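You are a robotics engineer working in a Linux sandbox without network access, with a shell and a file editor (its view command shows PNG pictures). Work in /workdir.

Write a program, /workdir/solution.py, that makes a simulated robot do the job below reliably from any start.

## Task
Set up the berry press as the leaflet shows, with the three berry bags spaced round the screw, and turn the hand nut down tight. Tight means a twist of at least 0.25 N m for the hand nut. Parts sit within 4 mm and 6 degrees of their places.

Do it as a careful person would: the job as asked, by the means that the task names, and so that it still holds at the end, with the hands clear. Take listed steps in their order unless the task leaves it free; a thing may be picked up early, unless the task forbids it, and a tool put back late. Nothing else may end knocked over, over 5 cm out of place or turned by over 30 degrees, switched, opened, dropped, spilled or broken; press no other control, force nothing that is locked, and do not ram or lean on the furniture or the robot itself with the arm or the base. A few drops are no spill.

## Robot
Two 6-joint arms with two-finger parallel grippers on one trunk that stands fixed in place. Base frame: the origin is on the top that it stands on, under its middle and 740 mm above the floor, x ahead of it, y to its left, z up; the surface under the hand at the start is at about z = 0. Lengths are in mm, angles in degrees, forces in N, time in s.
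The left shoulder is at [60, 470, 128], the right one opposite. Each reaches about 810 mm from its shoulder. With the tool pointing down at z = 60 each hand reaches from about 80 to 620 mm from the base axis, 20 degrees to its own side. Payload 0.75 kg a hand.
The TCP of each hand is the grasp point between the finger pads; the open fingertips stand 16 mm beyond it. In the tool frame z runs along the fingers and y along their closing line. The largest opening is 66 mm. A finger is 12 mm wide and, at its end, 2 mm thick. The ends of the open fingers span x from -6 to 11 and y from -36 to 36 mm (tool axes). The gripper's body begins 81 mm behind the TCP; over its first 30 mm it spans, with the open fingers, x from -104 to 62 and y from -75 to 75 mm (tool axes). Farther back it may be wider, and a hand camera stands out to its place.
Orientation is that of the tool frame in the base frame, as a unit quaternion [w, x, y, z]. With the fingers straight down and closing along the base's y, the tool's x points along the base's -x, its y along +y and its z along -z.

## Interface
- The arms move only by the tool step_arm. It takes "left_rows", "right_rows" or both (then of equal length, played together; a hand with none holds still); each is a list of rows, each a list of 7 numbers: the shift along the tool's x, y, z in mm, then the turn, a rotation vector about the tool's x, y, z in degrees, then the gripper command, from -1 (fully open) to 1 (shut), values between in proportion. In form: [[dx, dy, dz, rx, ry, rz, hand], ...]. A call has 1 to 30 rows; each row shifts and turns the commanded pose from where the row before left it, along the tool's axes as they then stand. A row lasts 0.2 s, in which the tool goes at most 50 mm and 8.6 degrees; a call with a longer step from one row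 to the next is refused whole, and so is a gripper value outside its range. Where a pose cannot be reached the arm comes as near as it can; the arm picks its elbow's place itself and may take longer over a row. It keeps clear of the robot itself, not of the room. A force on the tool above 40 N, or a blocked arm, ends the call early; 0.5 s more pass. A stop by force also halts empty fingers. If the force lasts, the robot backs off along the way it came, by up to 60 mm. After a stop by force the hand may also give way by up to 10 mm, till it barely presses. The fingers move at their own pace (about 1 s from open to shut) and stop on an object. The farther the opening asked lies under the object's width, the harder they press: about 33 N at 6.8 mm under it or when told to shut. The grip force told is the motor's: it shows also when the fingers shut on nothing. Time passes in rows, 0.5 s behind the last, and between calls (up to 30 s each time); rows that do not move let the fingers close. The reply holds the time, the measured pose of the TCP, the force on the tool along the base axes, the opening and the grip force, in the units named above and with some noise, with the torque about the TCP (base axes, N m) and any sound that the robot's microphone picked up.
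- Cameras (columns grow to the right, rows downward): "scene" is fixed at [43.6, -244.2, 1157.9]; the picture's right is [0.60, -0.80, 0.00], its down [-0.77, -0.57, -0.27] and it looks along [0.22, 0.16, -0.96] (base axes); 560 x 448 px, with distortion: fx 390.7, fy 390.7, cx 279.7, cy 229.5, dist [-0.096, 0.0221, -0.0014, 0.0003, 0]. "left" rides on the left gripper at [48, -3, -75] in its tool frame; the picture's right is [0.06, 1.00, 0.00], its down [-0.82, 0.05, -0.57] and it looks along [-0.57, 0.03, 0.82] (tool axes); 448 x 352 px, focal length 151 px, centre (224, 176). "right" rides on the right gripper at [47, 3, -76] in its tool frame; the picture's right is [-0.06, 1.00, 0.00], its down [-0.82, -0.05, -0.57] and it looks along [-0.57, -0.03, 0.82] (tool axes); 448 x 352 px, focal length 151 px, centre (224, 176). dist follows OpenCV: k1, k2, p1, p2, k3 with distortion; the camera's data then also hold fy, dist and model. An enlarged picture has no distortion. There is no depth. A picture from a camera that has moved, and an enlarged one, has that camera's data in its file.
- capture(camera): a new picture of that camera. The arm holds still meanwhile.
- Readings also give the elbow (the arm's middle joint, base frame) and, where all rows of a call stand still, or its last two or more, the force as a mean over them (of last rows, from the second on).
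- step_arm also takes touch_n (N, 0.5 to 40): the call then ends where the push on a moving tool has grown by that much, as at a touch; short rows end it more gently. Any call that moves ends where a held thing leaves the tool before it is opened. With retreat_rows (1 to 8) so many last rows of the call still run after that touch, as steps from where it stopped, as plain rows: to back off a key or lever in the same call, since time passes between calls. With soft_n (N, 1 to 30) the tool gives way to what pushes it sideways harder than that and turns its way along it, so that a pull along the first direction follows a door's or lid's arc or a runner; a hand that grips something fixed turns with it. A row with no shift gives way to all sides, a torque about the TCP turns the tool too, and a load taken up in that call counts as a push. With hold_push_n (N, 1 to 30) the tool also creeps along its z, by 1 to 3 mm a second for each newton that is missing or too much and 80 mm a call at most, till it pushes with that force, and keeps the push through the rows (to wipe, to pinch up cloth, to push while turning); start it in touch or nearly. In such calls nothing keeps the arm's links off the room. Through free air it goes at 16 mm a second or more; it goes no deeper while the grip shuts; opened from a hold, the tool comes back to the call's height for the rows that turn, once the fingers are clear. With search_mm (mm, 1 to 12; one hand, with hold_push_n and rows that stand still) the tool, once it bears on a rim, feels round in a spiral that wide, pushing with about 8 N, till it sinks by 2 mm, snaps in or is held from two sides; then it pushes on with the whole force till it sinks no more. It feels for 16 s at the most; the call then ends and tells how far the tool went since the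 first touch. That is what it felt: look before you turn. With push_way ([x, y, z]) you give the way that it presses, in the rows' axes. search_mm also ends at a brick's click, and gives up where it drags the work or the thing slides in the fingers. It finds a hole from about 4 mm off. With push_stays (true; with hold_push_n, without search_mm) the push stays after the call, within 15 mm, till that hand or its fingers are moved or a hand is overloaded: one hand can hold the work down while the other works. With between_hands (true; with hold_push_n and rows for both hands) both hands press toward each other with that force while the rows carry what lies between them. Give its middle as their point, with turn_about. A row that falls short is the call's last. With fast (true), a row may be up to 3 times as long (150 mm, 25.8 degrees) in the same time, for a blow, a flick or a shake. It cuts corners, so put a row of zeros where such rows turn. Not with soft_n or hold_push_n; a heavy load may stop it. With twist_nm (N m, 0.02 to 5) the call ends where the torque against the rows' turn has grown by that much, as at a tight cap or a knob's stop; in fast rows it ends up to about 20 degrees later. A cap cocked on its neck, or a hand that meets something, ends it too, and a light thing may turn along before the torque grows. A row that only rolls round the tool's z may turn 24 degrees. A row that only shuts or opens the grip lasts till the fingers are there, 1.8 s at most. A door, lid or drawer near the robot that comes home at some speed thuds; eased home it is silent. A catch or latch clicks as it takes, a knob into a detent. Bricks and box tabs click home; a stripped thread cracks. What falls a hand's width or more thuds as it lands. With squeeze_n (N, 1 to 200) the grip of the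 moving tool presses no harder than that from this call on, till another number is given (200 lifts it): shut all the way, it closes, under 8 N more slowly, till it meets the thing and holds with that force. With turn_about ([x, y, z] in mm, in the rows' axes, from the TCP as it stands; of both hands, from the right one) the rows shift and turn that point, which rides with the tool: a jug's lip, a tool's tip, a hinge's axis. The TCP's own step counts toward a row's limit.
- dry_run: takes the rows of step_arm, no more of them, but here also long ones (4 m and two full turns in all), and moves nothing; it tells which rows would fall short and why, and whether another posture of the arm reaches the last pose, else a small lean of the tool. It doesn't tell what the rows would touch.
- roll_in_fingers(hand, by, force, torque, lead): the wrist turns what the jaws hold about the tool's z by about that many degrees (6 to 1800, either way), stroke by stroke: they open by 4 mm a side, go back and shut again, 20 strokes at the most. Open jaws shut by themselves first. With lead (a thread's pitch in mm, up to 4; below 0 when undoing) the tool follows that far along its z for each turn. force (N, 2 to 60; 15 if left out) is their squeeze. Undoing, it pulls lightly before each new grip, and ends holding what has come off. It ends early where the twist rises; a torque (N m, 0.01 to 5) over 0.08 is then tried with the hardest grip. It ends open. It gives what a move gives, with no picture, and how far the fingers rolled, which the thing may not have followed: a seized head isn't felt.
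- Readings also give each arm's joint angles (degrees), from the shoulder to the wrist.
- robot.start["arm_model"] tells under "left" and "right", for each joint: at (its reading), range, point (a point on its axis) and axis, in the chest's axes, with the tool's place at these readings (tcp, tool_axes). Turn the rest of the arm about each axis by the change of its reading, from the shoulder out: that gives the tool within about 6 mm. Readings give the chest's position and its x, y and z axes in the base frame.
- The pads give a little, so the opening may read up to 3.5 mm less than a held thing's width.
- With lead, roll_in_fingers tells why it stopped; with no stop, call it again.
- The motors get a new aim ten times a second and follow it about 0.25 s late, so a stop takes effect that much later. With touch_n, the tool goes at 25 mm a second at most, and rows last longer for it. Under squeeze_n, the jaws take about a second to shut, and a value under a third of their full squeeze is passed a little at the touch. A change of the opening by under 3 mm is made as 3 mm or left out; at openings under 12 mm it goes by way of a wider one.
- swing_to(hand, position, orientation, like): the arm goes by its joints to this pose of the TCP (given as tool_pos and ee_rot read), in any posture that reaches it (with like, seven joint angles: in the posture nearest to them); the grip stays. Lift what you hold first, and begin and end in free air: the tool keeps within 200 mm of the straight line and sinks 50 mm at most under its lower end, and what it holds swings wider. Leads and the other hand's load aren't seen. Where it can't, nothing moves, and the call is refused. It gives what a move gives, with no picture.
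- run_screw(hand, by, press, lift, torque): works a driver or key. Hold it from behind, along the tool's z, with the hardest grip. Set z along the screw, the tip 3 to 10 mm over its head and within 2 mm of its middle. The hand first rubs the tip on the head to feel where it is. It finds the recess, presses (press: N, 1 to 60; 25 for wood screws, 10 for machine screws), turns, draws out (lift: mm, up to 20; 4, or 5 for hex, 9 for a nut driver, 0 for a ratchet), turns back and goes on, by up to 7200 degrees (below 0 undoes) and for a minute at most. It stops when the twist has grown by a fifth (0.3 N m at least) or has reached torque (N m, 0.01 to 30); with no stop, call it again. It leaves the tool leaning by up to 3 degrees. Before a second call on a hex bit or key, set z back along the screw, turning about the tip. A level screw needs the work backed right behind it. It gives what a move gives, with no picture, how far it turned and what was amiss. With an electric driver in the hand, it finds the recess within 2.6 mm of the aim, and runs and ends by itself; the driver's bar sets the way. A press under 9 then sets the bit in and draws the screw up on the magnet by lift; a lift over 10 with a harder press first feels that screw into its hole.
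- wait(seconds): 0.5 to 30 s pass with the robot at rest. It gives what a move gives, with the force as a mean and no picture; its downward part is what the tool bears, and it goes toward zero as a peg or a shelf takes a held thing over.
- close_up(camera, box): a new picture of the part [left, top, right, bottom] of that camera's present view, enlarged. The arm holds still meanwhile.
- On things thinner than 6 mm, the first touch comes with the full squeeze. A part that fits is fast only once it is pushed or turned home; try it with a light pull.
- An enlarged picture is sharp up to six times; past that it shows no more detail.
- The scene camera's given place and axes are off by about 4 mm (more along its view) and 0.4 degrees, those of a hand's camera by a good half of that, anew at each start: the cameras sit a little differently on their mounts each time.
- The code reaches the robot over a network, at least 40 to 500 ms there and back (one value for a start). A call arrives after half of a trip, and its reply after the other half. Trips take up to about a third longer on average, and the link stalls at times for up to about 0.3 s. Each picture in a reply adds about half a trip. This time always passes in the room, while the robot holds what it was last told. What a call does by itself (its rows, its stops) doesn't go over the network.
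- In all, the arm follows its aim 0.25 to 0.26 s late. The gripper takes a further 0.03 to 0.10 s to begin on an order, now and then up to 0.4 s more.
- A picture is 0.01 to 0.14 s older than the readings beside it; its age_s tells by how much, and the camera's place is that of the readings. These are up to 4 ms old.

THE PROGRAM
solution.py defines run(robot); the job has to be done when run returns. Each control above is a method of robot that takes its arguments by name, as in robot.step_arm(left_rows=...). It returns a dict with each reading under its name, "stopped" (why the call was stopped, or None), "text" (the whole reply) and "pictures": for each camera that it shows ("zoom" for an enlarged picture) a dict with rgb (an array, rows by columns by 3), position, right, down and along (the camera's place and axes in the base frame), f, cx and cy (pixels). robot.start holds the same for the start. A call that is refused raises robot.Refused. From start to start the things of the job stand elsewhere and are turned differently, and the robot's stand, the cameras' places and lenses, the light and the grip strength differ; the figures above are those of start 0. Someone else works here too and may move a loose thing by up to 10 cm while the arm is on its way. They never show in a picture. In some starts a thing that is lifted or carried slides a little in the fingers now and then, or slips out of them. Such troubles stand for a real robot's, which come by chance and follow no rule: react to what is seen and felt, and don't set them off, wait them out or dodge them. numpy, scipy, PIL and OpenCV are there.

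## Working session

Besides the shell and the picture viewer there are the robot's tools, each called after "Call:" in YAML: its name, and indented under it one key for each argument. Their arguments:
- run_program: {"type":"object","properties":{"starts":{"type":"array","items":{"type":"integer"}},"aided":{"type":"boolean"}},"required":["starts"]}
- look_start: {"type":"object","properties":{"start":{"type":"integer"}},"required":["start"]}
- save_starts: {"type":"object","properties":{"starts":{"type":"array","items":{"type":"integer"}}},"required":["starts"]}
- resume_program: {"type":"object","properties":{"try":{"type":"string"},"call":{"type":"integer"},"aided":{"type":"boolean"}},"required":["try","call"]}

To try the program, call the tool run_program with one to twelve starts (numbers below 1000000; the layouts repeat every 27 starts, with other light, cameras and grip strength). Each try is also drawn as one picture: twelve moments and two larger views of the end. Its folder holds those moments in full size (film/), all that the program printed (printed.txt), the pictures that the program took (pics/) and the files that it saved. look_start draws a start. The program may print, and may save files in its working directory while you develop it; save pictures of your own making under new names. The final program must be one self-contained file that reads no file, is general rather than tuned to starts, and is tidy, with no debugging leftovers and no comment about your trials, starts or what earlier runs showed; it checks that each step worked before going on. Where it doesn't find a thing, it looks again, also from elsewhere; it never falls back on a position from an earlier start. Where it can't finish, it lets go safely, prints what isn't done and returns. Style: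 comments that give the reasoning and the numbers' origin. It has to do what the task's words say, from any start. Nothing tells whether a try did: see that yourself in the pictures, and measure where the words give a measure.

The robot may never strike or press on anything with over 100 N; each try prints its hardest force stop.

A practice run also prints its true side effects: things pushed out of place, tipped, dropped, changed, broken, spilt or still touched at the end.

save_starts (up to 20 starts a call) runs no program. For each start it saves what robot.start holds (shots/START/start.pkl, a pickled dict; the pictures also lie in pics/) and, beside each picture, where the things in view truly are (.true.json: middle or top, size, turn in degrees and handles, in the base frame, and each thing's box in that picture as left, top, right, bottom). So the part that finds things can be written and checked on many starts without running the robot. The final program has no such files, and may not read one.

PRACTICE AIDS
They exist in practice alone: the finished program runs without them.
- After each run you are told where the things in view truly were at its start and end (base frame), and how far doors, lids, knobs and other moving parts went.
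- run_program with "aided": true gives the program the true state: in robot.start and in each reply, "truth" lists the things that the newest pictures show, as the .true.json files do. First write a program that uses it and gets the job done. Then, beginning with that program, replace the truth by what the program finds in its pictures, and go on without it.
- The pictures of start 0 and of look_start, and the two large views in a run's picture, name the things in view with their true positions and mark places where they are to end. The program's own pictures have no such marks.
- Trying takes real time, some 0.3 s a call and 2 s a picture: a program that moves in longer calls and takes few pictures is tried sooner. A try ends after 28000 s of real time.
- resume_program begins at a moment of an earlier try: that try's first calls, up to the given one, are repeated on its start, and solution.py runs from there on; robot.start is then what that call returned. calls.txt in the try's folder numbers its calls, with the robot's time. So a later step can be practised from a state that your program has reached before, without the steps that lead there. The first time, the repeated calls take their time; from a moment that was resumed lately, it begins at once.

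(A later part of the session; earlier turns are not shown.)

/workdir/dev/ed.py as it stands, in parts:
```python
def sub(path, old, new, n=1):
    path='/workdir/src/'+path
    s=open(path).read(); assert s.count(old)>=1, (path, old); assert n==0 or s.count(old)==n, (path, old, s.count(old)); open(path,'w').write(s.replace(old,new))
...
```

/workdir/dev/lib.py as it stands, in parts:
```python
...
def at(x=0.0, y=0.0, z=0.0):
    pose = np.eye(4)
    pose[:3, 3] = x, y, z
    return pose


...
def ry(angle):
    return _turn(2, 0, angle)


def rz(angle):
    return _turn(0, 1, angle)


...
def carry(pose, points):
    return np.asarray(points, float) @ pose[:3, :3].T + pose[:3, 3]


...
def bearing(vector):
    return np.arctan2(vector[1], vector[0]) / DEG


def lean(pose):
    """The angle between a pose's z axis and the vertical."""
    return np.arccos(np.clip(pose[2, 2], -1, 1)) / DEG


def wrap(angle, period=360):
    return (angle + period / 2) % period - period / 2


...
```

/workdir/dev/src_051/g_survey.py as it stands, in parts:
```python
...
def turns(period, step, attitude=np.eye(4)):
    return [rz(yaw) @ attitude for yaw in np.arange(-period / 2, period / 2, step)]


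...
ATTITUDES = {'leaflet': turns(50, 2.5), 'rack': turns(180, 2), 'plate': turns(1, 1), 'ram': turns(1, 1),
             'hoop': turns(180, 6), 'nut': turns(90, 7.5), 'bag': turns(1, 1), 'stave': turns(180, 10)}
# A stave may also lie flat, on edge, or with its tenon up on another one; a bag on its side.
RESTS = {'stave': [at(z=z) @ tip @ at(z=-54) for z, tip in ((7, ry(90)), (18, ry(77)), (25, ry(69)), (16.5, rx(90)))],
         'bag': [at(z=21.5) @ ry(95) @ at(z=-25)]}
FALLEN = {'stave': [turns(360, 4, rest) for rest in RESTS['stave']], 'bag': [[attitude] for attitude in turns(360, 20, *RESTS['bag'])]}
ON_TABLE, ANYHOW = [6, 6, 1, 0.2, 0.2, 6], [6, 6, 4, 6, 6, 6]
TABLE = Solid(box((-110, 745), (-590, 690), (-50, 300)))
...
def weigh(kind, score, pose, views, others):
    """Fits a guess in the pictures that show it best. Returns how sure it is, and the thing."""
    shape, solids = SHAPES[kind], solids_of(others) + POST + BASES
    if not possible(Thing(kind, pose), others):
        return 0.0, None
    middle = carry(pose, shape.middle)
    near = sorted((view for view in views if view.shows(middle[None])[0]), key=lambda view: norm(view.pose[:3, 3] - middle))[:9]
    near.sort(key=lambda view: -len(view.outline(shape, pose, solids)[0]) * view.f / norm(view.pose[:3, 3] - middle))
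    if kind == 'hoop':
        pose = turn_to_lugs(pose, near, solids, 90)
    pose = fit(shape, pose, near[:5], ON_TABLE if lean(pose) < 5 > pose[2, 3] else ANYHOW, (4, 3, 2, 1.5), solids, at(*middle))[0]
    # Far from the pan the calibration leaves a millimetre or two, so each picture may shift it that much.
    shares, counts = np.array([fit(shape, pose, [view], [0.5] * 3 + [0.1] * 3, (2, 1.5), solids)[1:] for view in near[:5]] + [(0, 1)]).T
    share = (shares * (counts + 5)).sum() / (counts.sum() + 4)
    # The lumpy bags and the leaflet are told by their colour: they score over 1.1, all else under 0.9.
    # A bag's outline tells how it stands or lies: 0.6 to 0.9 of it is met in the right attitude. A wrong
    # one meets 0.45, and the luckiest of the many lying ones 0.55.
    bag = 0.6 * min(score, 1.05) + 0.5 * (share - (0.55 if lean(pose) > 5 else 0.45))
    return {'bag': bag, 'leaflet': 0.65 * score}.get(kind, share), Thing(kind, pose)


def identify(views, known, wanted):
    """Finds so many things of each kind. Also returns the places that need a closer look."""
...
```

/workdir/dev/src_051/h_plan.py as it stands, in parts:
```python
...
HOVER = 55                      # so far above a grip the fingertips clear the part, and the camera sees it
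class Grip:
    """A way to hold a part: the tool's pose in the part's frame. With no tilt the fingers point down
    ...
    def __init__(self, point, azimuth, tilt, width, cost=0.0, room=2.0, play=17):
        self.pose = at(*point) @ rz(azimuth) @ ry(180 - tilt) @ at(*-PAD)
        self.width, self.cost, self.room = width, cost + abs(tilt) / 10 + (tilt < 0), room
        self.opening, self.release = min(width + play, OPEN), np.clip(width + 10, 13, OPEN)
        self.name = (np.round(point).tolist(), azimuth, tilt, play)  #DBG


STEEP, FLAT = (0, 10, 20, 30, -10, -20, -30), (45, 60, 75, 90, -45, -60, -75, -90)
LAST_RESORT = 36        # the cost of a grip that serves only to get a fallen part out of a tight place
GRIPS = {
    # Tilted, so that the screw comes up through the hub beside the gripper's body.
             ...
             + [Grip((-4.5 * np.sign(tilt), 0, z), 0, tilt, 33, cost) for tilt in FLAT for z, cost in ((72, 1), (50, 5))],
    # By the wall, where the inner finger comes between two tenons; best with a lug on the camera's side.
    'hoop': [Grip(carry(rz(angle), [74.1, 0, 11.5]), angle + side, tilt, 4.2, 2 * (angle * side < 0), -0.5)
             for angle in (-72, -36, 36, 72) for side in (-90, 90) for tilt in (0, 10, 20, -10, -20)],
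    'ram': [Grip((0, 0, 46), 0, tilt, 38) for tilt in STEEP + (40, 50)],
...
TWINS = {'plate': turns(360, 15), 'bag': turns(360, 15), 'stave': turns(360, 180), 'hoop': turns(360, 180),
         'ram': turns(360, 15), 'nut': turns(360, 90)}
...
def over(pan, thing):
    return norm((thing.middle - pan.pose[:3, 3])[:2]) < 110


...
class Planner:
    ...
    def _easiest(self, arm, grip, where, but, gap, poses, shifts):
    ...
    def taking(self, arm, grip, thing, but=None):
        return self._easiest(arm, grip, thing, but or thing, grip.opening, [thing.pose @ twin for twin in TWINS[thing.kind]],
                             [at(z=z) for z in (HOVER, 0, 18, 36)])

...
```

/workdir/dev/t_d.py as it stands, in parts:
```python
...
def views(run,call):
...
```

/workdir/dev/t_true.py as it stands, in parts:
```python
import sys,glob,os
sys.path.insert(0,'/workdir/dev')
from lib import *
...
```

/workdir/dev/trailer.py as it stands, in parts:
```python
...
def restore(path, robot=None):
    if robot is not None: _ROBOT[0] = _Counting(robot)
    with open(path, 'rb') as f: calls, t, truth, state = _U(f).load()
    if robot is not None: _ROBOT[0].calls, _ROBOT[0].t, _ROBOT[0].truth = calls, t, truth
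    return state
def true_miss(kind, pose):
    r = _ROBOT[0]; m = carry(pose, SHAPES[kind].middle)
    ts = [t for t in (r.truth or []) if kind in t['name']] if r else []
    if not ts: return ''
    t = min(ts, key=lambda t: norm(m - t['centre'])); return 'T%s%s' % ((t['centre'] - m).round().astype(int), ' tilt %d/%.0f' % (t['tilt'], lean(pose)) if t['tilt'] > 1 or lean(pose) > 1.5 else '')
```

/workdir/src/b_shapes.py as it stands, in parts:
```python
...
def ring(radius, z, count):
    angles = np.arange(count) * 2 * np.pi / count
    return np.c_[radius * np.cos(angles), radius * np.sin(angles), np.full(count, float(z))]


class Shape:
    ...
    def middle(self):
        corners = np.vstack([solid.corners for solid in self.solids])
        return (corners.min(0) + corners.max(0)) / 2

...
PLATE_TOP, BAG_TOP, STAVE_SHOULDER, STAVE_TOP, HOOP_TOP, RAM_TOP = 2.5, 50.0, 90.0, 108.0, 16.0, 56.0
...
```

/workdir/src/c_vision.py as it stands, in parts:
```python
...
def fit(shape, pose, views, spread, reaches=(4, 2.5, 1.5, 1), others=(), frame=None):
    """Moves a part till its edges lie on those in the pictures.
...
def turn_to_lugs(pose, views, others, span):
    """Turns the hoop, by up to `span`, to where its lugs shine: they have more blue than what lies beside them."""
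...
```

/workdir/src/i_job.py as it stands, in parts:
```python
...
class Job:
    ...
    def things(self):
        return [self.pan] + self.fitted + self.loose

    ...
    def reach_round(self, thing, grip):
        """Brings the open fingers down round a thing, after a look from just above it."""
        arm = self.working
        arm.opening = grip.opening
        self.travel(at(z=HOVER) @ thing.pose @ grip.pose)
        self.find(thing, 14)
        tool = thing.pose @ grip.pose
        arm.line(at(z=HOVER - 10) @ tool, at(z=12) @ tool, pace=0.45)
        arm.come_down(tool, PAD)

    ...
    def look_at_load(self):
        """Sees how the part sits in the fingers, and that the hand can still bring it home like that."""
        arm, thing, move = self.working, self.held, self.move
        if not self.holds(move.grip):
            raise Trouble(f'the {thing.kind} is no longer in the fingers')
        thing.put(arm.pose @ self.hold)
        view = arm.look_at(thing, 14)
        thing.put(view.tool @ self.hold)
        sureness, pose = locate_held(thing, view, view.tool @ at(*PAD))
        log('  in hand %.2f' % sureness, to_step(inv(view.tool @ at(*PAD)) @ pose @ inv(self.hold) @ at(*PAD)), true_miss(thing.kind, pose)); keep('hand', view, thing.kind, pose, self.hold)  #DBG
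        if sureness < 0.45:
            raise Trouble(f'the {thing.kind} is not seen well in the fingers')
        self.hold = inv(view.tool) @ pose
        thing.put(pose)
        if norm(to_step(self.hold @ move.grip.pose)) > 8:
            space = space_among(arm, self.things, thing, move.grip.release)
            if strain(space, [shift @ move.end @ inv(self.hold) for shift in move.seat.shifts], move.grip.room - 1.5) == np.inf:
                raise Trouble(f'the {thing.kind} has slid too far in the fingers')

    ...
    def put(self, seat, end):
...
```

View /workdir/m1.png

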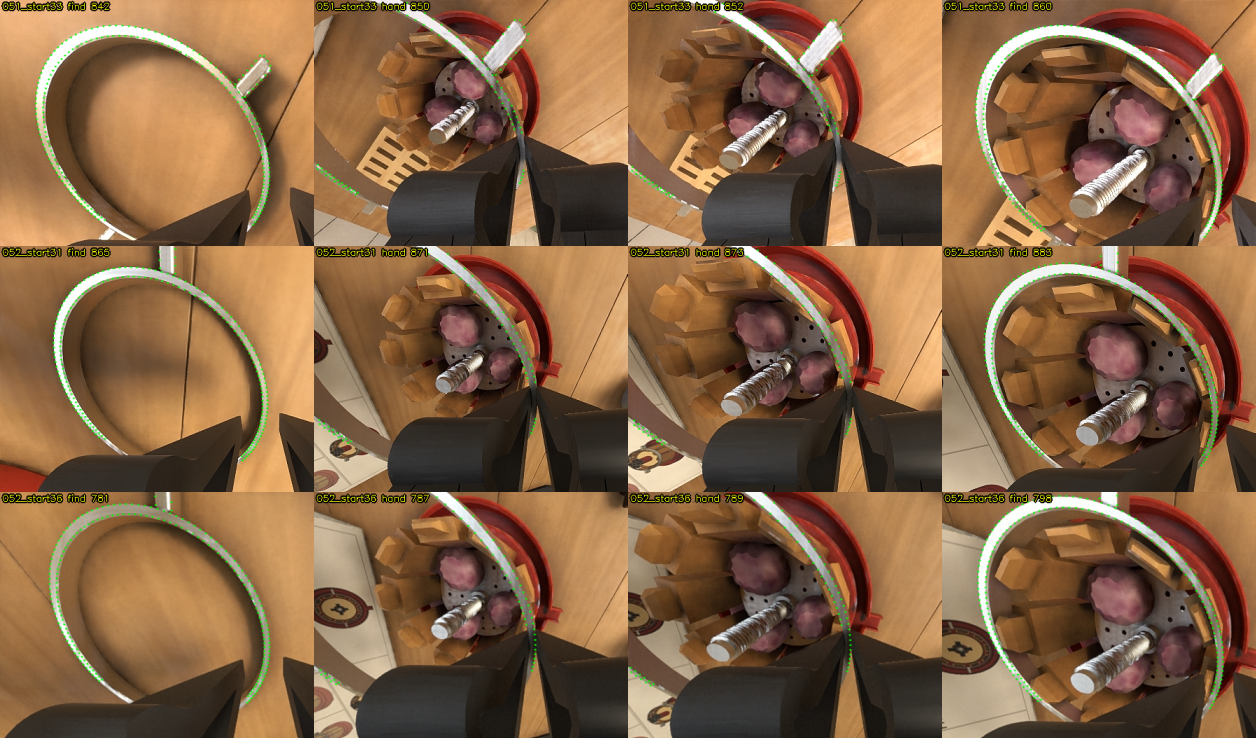

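```bash
cd /workdir && python3 - <<'E'
import sys; sys.path.insert(0,'/workdir/dev')
from ed import *
sub('h_plan.py','''    # By the wall, where the inner finger comes between two tenons; best with a lug on the camera's side.
    'hoop': [Grip(carry(rz(angle), [74.1, 0, 11.5]), angle + side, tilt, 4.2, 2 * (angle * side < 0), -0.5)
             for angle in (-72, -36, 36, 72) for side in (-90, 90) for tilt in (0, 10, 20, -10, -20)],''',
'''    # By the wall, where the inner finger comes between two tenons; best with a lug just before the camera.
    'hoop': [Grip(carry(rz(angle), [74.1, 0, 11.5]), angle + side, tilt, 4.2, 0 if angle / side == 0.4 else 12, -0.5)
             for angle in (-72, -36, 36, 72) for side in (-90, 90) for tilt in (0, 10, 20, -10, -20)]
            + [Grip(carry(rz(angle), [74.1, 0, 11.5]), angle + side, tilt, 4.2, LAST_RESORT + 0.1, -0.5)
               for angle in range(21, 160, 2) for side in (-90, 90) for tilt in (0, 15)],''')
sub('h_plan.py','''        self.name = (np.round(point).tolist(), azimuth, tilt, play)  #DBG
''','''        self.name = (np.round(point).tolist(), azimuth, tilt, play)  #DBG

    def opening_for(self, thing, pan):
        """In the press there is little room, so the fingers open no wider than they do to let go."""
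        return min(self.opening, self.release) if over(pan, thing) else self.opening
''')
sub('h_plan.py','''        return self._easiest(arm, grip, thing, but or thing, grip.opening, [thing.pose @ twin for twin in TWINS[thing.kind]],
                             [at(z=z) for z in (HOVER, 0, 18, 36)])''','''        return self._easiest(arm, grip, thing, but or thing, grip.opening_for(thing, self.things[0]),
                             [thing.pose @ twin for twin in TWINS[thing.kind]], [at(z=z) for z in (HOVER, 0, 18, 36)])''')
sub('i_job.py','arm.opening = grip.opening\n','arm.opening = grip.opening_for(thing, self.pan)\n')
sub('i_job.py','''        self.hold = inv(view.tool) @ pose
        thing.put(pose)
''','''        # A bag's lumps fake shifts of a millimetre or two; a true slide is longer.
        if thing.kind != 'bag' or norm(carry(pose, thing.shape.middle) - thing.middle) > 3.5:
            self.hold = inv(view.tool) @ pose
            thing.put(pose)
''')
sub('g_survey.py','''FALLEN = {'stave': [turns(360, 4, rest) for rest in RESTS['stave']], 'bag': [[attitude] for attitude in turns(360, 20, *RESTS['bag'])]}''',
'''FALLEN = {'stave': [turns(360, 4, rest) for rest in RESTS['stave']],
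          'bag': [[attitude] for attitude in turns(360, 20, *RESTS['bag']) + [at(z=BAG_TOP) @ ry(180)]]}''')
sub('g_survey.py','''# A stave may also lie flat, on edge, or with its tenon up on another one; a bag on its side.''','''# A stave may also lie flat, on edge, or with its tenon up on another one; a bag on its side, or on its head.''')
sub('g_survey.py','''    if kind == 'hoop':
        pose = turn_to_lugs(pose, near, solids, 90)
    pose = fit(shape, pose, near[:5], ON_TABLE if lean(pose) < 5 > pose[2, 3] else ANYHOW, (4, 3, 2, 1.5), solids, at(*middle))[0]
''','''    guesses, spread = [pose], ON_TABLE if lean(pose) < 5 > pose[2, 3] else ANYHOW
    if kind == 'hoop':      # a fit easily takes one edge of its wall for the other
        pose = turn_to_lugs(pose, near, solids, 90)
        guesses = [pose] + [at(*shift) @ pose for shift in ring(3.7, 0, 6)]
    pose = max((fit(shape, guess, near[:5], spread, (4, 3, 2, 1.5), solids, at(*middle)) for guess in guesses), key=lambda result: result[1])[0]
''')
s=open('/workdir/dev/trailer.py').read()
s=s.replace("if t['tilt'] > 1 or lean(pose) > 1.5 else '')","if t['tilt'] > 1 or lean(pose) > 1.5 else '') + (' yaw %.1f' % wrap(t['yaw'] - bearing(pose[:, 0]), 180) if kind == 'hoop' else '')")
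open('/workdir/dev/trailer.py','w').write(s)
E
./build.sh dev/x_slip.py; cd dev; python3 t_d.py | grep -v "^\["; cat t_cov.py
cat > t_f.py <<'E'
from t_d import *
job=restore('/workdir/runs/052_start44/ck_01.pkl'); 
for call in (425,584,762,889):
    V=views('052_start44',call)
    known=[job.pan]+job.fitted+[t for t in job.loose if t.kind!='bag']
    t=time.time(); found,doubts=identify(V,known,dict({k:0 for k in ATTITUDES},bag=3 if call<600 else 2)); print(call,len(V),[(f.middle.round().tolist(),round(lean(f.pose))) for f in found],round(time.time()-t))
E
python3 t_f.py
```

```text
2118 solution.py
153 72
  0.134 0.77 [ 222. -288.    0.] 54.0 [ 224.24 -288.58   -0.1 ] 57.091204381301964
  0.075 0.21 [ 698. -474.    0.] 18.0 [ 698.56 -474.8    -0.58] -51.478525317161015
  0.070 0.29 [ 696. -210.    0.] 72.0 [ 694.43 -206.22   -0.12] 36.832331294107824
751 156
  0.142 0.72 [ 220. -288.    0.] 54.0 [ 223.91 -288.78   -0.96] 53.29587345310234
  0.085 0.24 [ 698. -474.    0.] 18.0 [ 696.28 -478.32   -0.27] -51.46019573268839
  0.084 0.21 [ 696. -328.    0.] 12.0 [ 695.27 -329.13   -0.08] 21.703736538092855
1081 150
  0.132 0.74 [ 220. -288.    0.] 54.0 [ 223.92 -288.52   -1.19] 57.250477684883826
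  0.086 0.22 [ 696. -298.    0.] -6.0 [ 694.35 -302.46    0.13] -21.725029457788605
  0.085 0.23 [ 698. -470.    0.] 12.0 [ 695.89 -473.66   -0.27] -53.941592376652935
from lib import *
import glob
LAY={}
for f in sorted(glob.glob('../runs/04[0789]*/ck_00.pkl')+glob.glob('../runs/039*/ck_00.pkl')): LAY[int(f.split('start')[1].split('/')[0])]=f
def setup(s):
    job=restore(LAY[s]); pan=Thing('pan',job.pan.pose)
    return job.arms,pan,[Thing(t.kind,t.pose) for t in job.loose]
def tag(m,S): return '%s%s%s%s%d:%.0f%s'%(m.thing.kind[0].upper() if m.thing.kind!=S[0].kind else '',m.arm.side[0],S.index(m.seat) if m.seat.in_press else 'T' if lean(m.end)<5 else 'L','n' if m.grip.width==33 else 't',m.grip.name[2],m.cost,'>'*m.passing)
def play(arms,pan,S,fitted,loose,kinds,states=None,until=None):
    out=[]; worst=0
    for kind in kinds:
        while True:
            free=[x for x in S[kind] if x not in [t.seat for t in fitted]]
            if not free: break
            if until and until(): return True,out,worst
            t1=time.time(); m=Planner(arms,[pan]+fitted+loose).choose(loose,free); worst=max(worst,time.time()-t1)
            if not m or len(out)>35: out.append('FAIL%s'%[S[kind].index(x) for x in free]); return False,out,worst
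            if states is not None: states.append((kind,[copy.copy(t) for t in fitted],[copy.copy(t) for t in loose],loose.index(m.thing)))
            out.append(tag(m,S[kind])); m.thing.put(m.end); m.thing.seat=m.seat; m.thing.passing=m.passing
            if m.seat.in_press: loose.remove(m.thing); fitted.append(m.thing)
    return True,out,worst
if __name__=='__main__':
  for s in [int(a) for a in sys.argv[1:]] or sorted(LAY):
    arms,pan,loose=setup(s); S={k:seats(k,pan.pose) for k in STEPS}; t0=time.time(); states=[]
    ok,out,worst=play(arms,pan,S,[],loose,STEPS,states)
    print(s,len(out),*out,'%.0f/%.0fs'%(time.time()-t0,worst),flush=True)
    pickle.dump([(k,[(t.kind,t.pose,S[t.kind].index(t.seat)) for t in F],[(t.kind,t.pose) for t in L],i) for k,F,L,i in states],open('states%d.pkl'%s,'wb'))
[0 0 0]   found bag 1.59 0.67 [278.53   5.33  32.9 ] lean 2
425 81 [([138.0, 316.0, 25.0], 0), ([217.0, 74.0, 25.0], 0), ([279.0, 5.0, 33.0], 2)] 33
[0 0 0]   found bag 1.63 0.66 [ 429.06 -359.59   32.11] lean 0
584 81 [([138.0, 316.0, 25.0], 0), ([217.0, 74.0, 26.0], 0), ([429.0, -360.0, 32.0], 0)] 32
[0 0 0]   found bag 1.61 0.63 [ 459.16 -361.01   27.47] lean 179
762 81 [([138.0, 316.0, 26.0], 0), ([459.0, -361.0, 27.0], 179)] 34
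[0 0 0]   found bag 1.81 0.74 [ 445.46 -325.02   20.78] lean 94
889 81 [([138.0, 316.0, 25.0], 0), ([445.0, -325.0, 21.0], 94)] 33
```

```bash
cd /workdir && ls && wc -l src/*.py && cat build.sh && cat dev/t_f.py
```

```text
__pycache__
build.sh
dev
m1.png
m2.png
m3.png
mont.py
pics
runs
shots
showstarts.py
solution.py
src
start0
    80 src/a_base.py
   231 src/b_shapes.py
   248 src/c_vision.py
   231 src/d_arm.py
   120 src/e_world.py
   164 src/f_calib.py
   252 src/g_survey.py
   227 src/h_plan.py
   457 src/i_job.py
  2010 total
#!/bin/bash
# build.sh final | build.sh dev/exp.py
cd /workdir
if [ "$1" = final ]; then cat src/*.py | grep -v '#DBG' > solution.py
else cat src/*.py dev/trailer.py > dev/lib.py; cat dev/lib.py $1 > solution.py; fi
python3 -m py_compile solution.py && wc -l solution.py
from t_d import *
job=restore('/workdir/runs/052_start44/ck_01.pkl'); 
for call in (425,584,762,889):
    V=views('052_start44',call)
    known=[job.pan]+job.fitted+[t for t in job.loose if t.kind!='bag']
    t=time.time(); found,doubts=identify(V,known,dict({k:0 for k in ATTITUDES},bag=3 if call<600 else 2)); print(call,len(V),[(f.middle.round().tolist(),round(lean(f.pose))) for f in found],round(time.time()-t))
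```

```bash
cd /workdir && cat src/g_survey.py
```

```text
# ---------------------------------------------------------------- finding the parts

def features(view, solids):
    """Per pixel: what an edge there would mean if it were level (cos and sin of twice its bearing)
    or upright, how pink and how grey it is, and last how much the pixel counts."""
    image = view.smooth()
    gx, gy = (cv2.Sobel(image, -1, *order) / 8 for order in ((1, 0), (0, 1)))
    power = (gx * gx + gy * gy).sum(2)
    angle = np.arctan2(2 * (gx * gy).sum(2), (gx * gx - gy * gy).sum(2)) / 2
    u, v = np.meshgrid(*((np.arange(size) - centre) / view.f for size, centre in zip(view.size, view.centre)))
    rays = unit(np.dstack([u, v, np.ones_like(u)]) @ view.pose[:3, :3].T)
    # An edge in the picture stands for a plane through the camera; these are the planes' normals.
    x, y, z = np.moveaxis(unit(np.dstack([np.cos(angle), np.sin(angle), -u * np.cos(angle) - v * np.sin(angle)]) @ view.pose[:3, :3].T), 2, 0)
    edges = np.dstack([(y * y - x * x) / (1 - z * z), -2 * x * y / (1 - z * z), 1 - 2 * z * z / (1.001 - rays[..., 2] ** 2)])
    edges = np.float32(edges * (power / (power + 3.0 ** 2))[..., None])
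    edges = cv2.GaussianBlur(edges, (0, 0), 1.2) - cv2.blur(edges, (21, 21))
    pink, grey = pinkness(image), greyness(image)
    coarse = rays[2::4, 2::4]
    table = view.pose[:3, 3] + coarse * view.pose[2, 3] / (-coarse[..., 2:]).clip(min=0.05)
    seen = view.shows(table.reshape(-1, 3), others=solids).reshape(table.shape[:2])
    weight = cv2.resize(cv2.erode(np.float32(seen), np.ones((3, 3))), view.size) * (-rays[..., 2] - 0.3).clip(0, 0.5) * 2
    return np.float32(np.dstack([edges, pink, grey, np.ones_like(pink)]) * weight[..., None])


class Volume:
    """The features of many pictures, laid onto level planes over the table and averaged. A real edge
    falls on the same cell from all sides, so even a stave of the table's own colour stands out."""
    LEVELS = np.array([1, 8, 15, 23, 33, 45, 56, 67, 78, 90, 102, 108])
    CELL, CORNER, CELLS = 2, np.array([-130, -700]), (480, 700)

    def __init__(self, views, solids):
        sums = np.zeros((len(self.LEVELS), *self.CELLS, 6), np.float32)
        for view in views:
            layers = features(view, solids)
            lens = np.array([[view.f, 0, view.centre[0]], [0, view.f, view.centre[1]], [0, 0, 1]]) @ inv(view.pose)[:3]
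            for total, z in zip(sums, self.LEVELS):
                cells = np.array([[0, self.CELL, self.CORNER[0]], [self.CELL, 0, self.CORNER[1]], [0, 0, z], [0, 0, 1]])
                total += cv2.warpPerspective(layers, lens @ cells, self.CELLS[::-1], flags=cv2.INTER_LINEAR | cv2.WARP_INVERSE_MAP)
        sums[..., :5] /= sums[..., 5:] + 1.5
        self.layers = np.moveaxis(sums[..., :5], 3, 1).copy()

    def match(self, shape, pose):
        """How well a part in this attitude fits, for every place on the table."""
        edges = shape.edges[::len(shape.edges) // 130 + 1]
        x, y, z = (edges[:, 3:] @ pose[:3, :3].T).T
        marks = [(point, layer, weight / len(edges)) for layer, weights in enumerate((x * x - y * y, 2 * x * y, z * z))
                 for point, weight in zip(edges[:, :3], weights) if abs(weight) > 0.3]
        score = np.zeros(self.CELLS, np.float32)
        for point, layer, weight in marks + [(tint[:3], int(tint[3]), tint[4]) for tint in shape.tints]:
            point = carry(pose, point)
            shift = (point[:2] / self.CELL).round().astype(int)
            source, target = (tuple(slice(max(by, 0), size + min(by, 0)) for by, size in zip(sign * shift, self.CELLS)) for sign in (1, -1))
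            cells = self.layers[abs(self.LEVELS - point[2]).argmin(), layer]
            cv2.scaleAdd(cells[source], weight, score[target], score[target])
        return score

    def peaks(self, kind, attitudes, count, others):
        """The likeliest poses that other things leave room for, with their scores."""
        best, which = np.zeros(self.CELLS, np.float32), np.zeros(self.CELLS, int)
        for k, attitude in enumerate(attitudes):
            score = self.match(SHAPES[kind], attitude)
            which[score > best] = k
            best = np.maximum(best, score)
        cells = np.argwhere((best == cv2.dilate(best, np.ones((9, 9)))) & (best > 0))
        peaks = ((best[i, j], at(*self.CORNER + [i * self.CELL, j * self.CELL]) @ attitudes[which[i, j]])
                 for i, j in cells[np.argsort(-best[tuple(cells.T)])[:100]])
        return list(itertools.islice((peak for peak in peaks if possible(Thing(kind, peak[1]), others)), count))


def turns(period, step, attitude=np.eye(4)):
    return [rz(yaw) @ attitude for yaw in np.arange(-period / 2, period / 2, step)]


# Big and plain things first: what has been found is no longer mistaken for something else.
ATTITUDES = {'leaflet': turns(50, 2.5), 'rack': turns(180, 2), 'plate': turns(1, 1), 'ram': turns(1, 1),
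             'hoop': turns(180, 6), 'nut': turns(90, 7.5), 'bag': turns(1, 1), 'stave': turns(180, 10)}
# A stave may also lie flat, on edge, or with its tenon up on another one; a bag on its side, or on its head.
RESTS = {'stave': [at(z=z) @ tip @ at(z=-54) for z, tip in ((7, ry(90)), (18, ry(77)), (25, ry(69)), (16.5, rx(90)))],
         'bag': [at(z=21.5) @ ry(95) @ at(z=-25)]}
FALLEN = {'stave': [turns(360, 4, rest) for rest in RESTS['stave']],
          'bag': [[attitude] for attitude in turns(360, 20, *RESTS['bag']) + [at(z=BAG_TOP) @ ry(180)]]}
ON_TABLE, ANYHOW = [6, 6, 1, 0.2, 0.2, 6], [6, 6, 4, 6, 6, 6]
TABLE = Solid(box((-110, 745), (-590, 690), (-50, 300)))
CLEAR, SURE, DOUBTFUL = 0.68, 0.62, 0.36     # real parts meet 0.7 to 0.95 of their edge points, the wood's grain 0.2 to 0.45


def solids_of(things):
    return [solid for thing in things for solid in thing.solids]


def possible(thing, others):
    """Whether a thing could be there: on the table, and not in the room that another takes up."""
    for other in others:
        if thing.kind == other.kind and norm(thing.middle - other.middle) < 10:
            return False
        for a, b in ((thing, other), (other, thing)) if norm(thing.middle - other.middle) < 300 else ():
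            points = carry(a.pose, np.vstack([a.shape.edges[:, :3], a.shape.tints[a.shape.tints[:, 4] > 0, :3]]))
            # A thing may dip into the pan's trough or the rack's slots, which their solids fill.
            if np.any([solid.distance(points) < -2 for solid in b.solids], 0).mean() > (0.15 if b.kind in ('pan', 'rack') else 0.03):
                return False
    return TABLE.distance(thing.pose[:3, 3]) < 0 and all(solid.distance(thing.middle) > 0 for solid in POST + BASES)


def segments(view):
    """The long straight edges in a picture that looks down, as pairs of sight lines."""
    found = cv2.createLineSegmentDetector().detect(np.uint8(view.rgb.mean(2)))[0]
    ends = [] if found is None else [pair for pair in found.reshape(-1, 2, 2) if norm(pair[0] - pair[1]) > 28]
    rays = unit(np.reshape([view.ray(pixel) for pair in ends for pixel in pair], (-1, 2, 3)))
    return rays[rays[..., 2].max(1) < -0.5]


def support(sights, points, directions):
    """How well the pictures show edges that run through these rows of points."""
    total, count = np.zeros(len(points)), np.zeros(len(points))
    for view, field, solids in sights:
        seen = view.shows(points.mean(1), others=solids)
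        if seen.any():
            u, v = np.moveaxis(unit(view.project(points[seen] + directions[seen]) - view.project(points[seen])), 2, 0)
            total[seen] += (view.sample(field, points[seen]) * np.dstack([v * v - u * u, -2 * u * v])).sum(2).mean(1)
            count += seen
    return total / (count + 3)


def free_edges(sights, solids, count):
    """Straight edges above the table that are about as long as a stave's and lie on no known solid, as their
    middles and directions. Each pair of pictures proposes some; those that most others show, too, are kept."""
    lines = [np.zeros((0, 2, 3))]
    for (eye, rays), (other, marks) in itertools.combinations([(view.pose[:3, 3], segments(view)) for view, _, _ in sights], 2):
        planes = unit(np.cross(marks[:, 0], marks[:, 1]))
        ends = eye + rays[:, None] * (planes @ (other - eye) / (rays @ planes.T + 1e-9)).transpose(0, 2, 1)[..., None]
        length, back = norm(ends[:, :, 0] - ends[:, :, 1], axis=2), unit(ends.mean(2) - other)
        between = ((back - marks[:, 0]) * (back - marks[:, 1])).sum(2) < 0
        lines.append(ends[between & (length > 45) & (length < 100) & (ends[..., 2].min(2) > 4) & (ends[..., 2].max(2) < 150)])
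    lines = np.vstack(lines)
    points = lines[:, :1] + (lines[:, 1:] - lines[:, :1]) * np.linspace(0.05, 0.95, 10)[:, None]
    known = [np.any([solid.distance(column) < 3 for solid in solids], 0) for column in points.transpose(1, 0, 2)]
    points = points[(np.mean(known, 0) < 0.35) & (TABLE.distance(points[:, 5]) < 0)]
    along, chosen = unit(points[:, -1:] - points[:, :1]), []
    for k in np.argsort(-support(sights, points, along)):
        if len(chosen) < count and all(norm(np.cross(points[k] - middle, way), axis=1).max() > 6 for middle, way in chosen):
            chosen.append((points[k].mean(0), along[k, 0]))
    return chosen


def askew_staves(views, others):
    """The likeliest poses of staves that lie anyhow, as on the rack or in the press, with their scores."""
    solids, edges, peaks = solids_of(others) + POST + BASES, SHAPES['stave'].edges[::3], []
    sights = [(view, edge_field(view.smooth(), 1.3), solids) for view in views]
    rolls = np.array([rz(roll) @ at(7, side, shift - 46) for roll in range(0, 360, 10) for side in (-16.5, 16.5) for shift in range(-20, 21, 4)])
    for middle, way in free_edges(sights, solids, 30):
        near = [(view, field, ()) for view, field, _ in sights if view.shows(middle[None], others=solids)[0]]
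        for flip in (0, 180):
            poses = at(*middle) @ rz(bearing(way)) @ ry(np.arccos(way[2]) / DEG + flip) @ rolls
            turned = poses[:, :3, :3].transpose(0, 2, 1)
            points = edges[:, :3] @ turned + poses[:, None, :3, 3]
            scores = support(near, points, edges[:, 3:] @ turned) * (points[..., 2].min(1) > -3)
            peaks += itertools.islice(((scores[k], poses[k]) for k in np.argsort(-scores)[:20] if possible(Thing('stave', poses[k]), others)), 1)
    return sorted(peaks, key=lambda peak: -peak[0])


def raised_bags(views, others):
    """The same for bags. Their colour tells where they are, but not how they lie."""
    places = Volume(views, POST + BASES).peaks('bag', [at(z=z) for z in range(12, 60, 8)], 2, others)
    return [(score, place @ attitudes[0]) for score, place in places for attitudes in [ATTITUDES['bag']] + FALLEN['bag']]


def weigh(kind, score, pose, views, others):
    """Fits a guess in the pictures that show it best. Returns how sure it is, and the thing."""
    shape, solids = SHAPES[kind], solids_of(others) + POST + BASES
    if not possible(Thing(kind, pose), others):
        return 0.0, None
    middle = carry(pose, shape.middle)
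    near = sorted((view for view in views if view.shows(middle[None])[0]), key=lambda view: norm(view.pose[:3, 3] - middle))[:9]
    near.sort(key=lambda view: -len(view.outline(shape, pose, solids)[0]) * view.f / norm(view.pose[:3, 3] - middle))
    guesses, spread = [pose], ON_TABLE if lean(pose) < 5 > pose[2, 3] else ANYHOW
    if kind == 'hoop':      # a fit easily takes one edge of its wall for the other
        pose = turn_to_lugs(pose, near, solids, 90)
        guesses = [pose] + [at(*shift) @ pose for shift in ring(3.7, 0, 6)]
    pose = max((fit(shape, guess, near[:5], spread, (4, 3, 2, 1.5), solids, at(*middle)) for guess in guesses), key=lambda result: result[1])[0]
    # Far from the pan the calibration leaves a millimetre or two, so each picture may shift it that much.
    shares, counts = np.array([fit(shape, pose, [view], [0.5] * 3 + [0.1] * 3, (2, 1.5), solids)[1:] for view in near[:5]] + [(0, 1)]).T
    share = (shares * (counts + 5)).sum() / (counts.sum() + 4)
    # The lumpy bags and the leaflet are told by their colour: they score over 1.1, all else under 0.9.
    # A bag's outline tells how it stands or lies: 0.6 to 0.9 of it is met in the right attitude. A wrong
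    # one meets 0.45, and the luckiest of the many lying ones 0.55.
    bag = 0.6 * min(score, 1.05) + 0.5 * (share - (0.55 if lean(pose) > 5 else 0.45))
    return {'bag': bag, 'leaflet': 0.65 * score}.get(kind, share), Thing(kind, pose)


def identify(views, known, wanted):
    """Finds so many things of each kind. Also returns the places that need a closer look."""
    found, doubts = [], []
    for fallen in (False, True):
        if len(found) == sum(wanted.values()):
            break
        # The leaflet isn't masked, as it stands behind the others.
        volume = Volume(views, solids_of(thing for thing in known + found if thing.kind != 'leaflet') + POST + BASES)
        for kind in ATTITUDES:
            missing = wanted[kind] - sum(thing.kind == kind for thing in found)
            if not missing:
                continue
            peaks = [peak for attitudes in [ATTITUDES[kind]] + FALLEN.get(kind, []) * fallen
                     for peak in volume.peaks(kind, attitudes, missing + (4 if kind == 'stave' else 1), known + found)]
            if fallen and kind in FALLEN:
                peaks += askew_staves(views, known + found)[:16] if kind == 'stave' else raised_bags(views, known + found)
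            queue = [(weigh(kind, *peak, views, known + found)[0], peak) for peak in peaks]
            while missing and queue:
                # Each find may hide or explain the next, so the best is weighed again in its turn.
                queue.sort(key=lambda entry: entry[0])
                before, peak = queue.pop()
                sureness, thing = weigh(kind, *peak, views, known + found)
                if queue and sureness < min(before, queue[-1][0]) - 0.02:
                    queue.append((sureness, peak))
                elif sureness > (CLEAR if kind in FALLEN and not fallen else SURE):
                    found.append(thing)
                    missing -= 1
                    if lean(thing.pose) > 5 or sureness < CLEAR:
                        doubts.append((1, thing.middle))
                    log('  found', kind, '%.2f %.2f' % (peak[0], sureness), thing.middle, 'lean %.0f' % lean(thing.pose)) if lean(thing.pose) > 5 or sureness < 0.7 else 0  #DBG
                elif sureness > DOUBTFUL and fallen:
                    doubts.append((sureness, thing.middle))
    return found, [place for _, place in sorted(doubts, key=lambda doubt: -doubt[0])]


TOUR = [('back', 75), ('back', 20), ('back', -10), ('far', 5), ('far', 35), ('far', 60),
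        ('near', 95), ('near', 70), ('near', 45), ('near', 22), ('near', 2), ('near', -17)]
TILES = [[x, y, x + 190, y + 149] for x, y in ((38, 0), (220, 0), (129, 95))]      # beside and between the fingers


def tour(arm, shift=0):
    """Pictures of this arm's half of the table from all round."""
    views = []
    for kind, inward in TOUR:
        if go_looking(arm, overlook(arm.side, kind, inward + shift)):
            views += [arm.look_box(tile) for tile in TILES]
    return views


def closer_looks(arm, point):
    """Up to three pictures of a place, from near by and from different sides."""
    postures, views = [q for _, q in sighting_postures(arm, point, 400)], []
    sides = np.array([unit(carry(forward(arm.shoulder, q), arm.mount[:3, 3]) - point) for q in postures])
    merit = np.array([-abs(q - arm.q).max() / 1000 for q in postures])
    apart = np.full(len(postures), 0.6)
    for _ in range(min(3, len(postures))):
        best = (merit + apart).argmax()
        apart = np.minimum(apart, norm(sides - sides[best], axis=1))
        if go_looking(arm, postures[best]):
            views.append(arm.look(point, 110))
    return views
```

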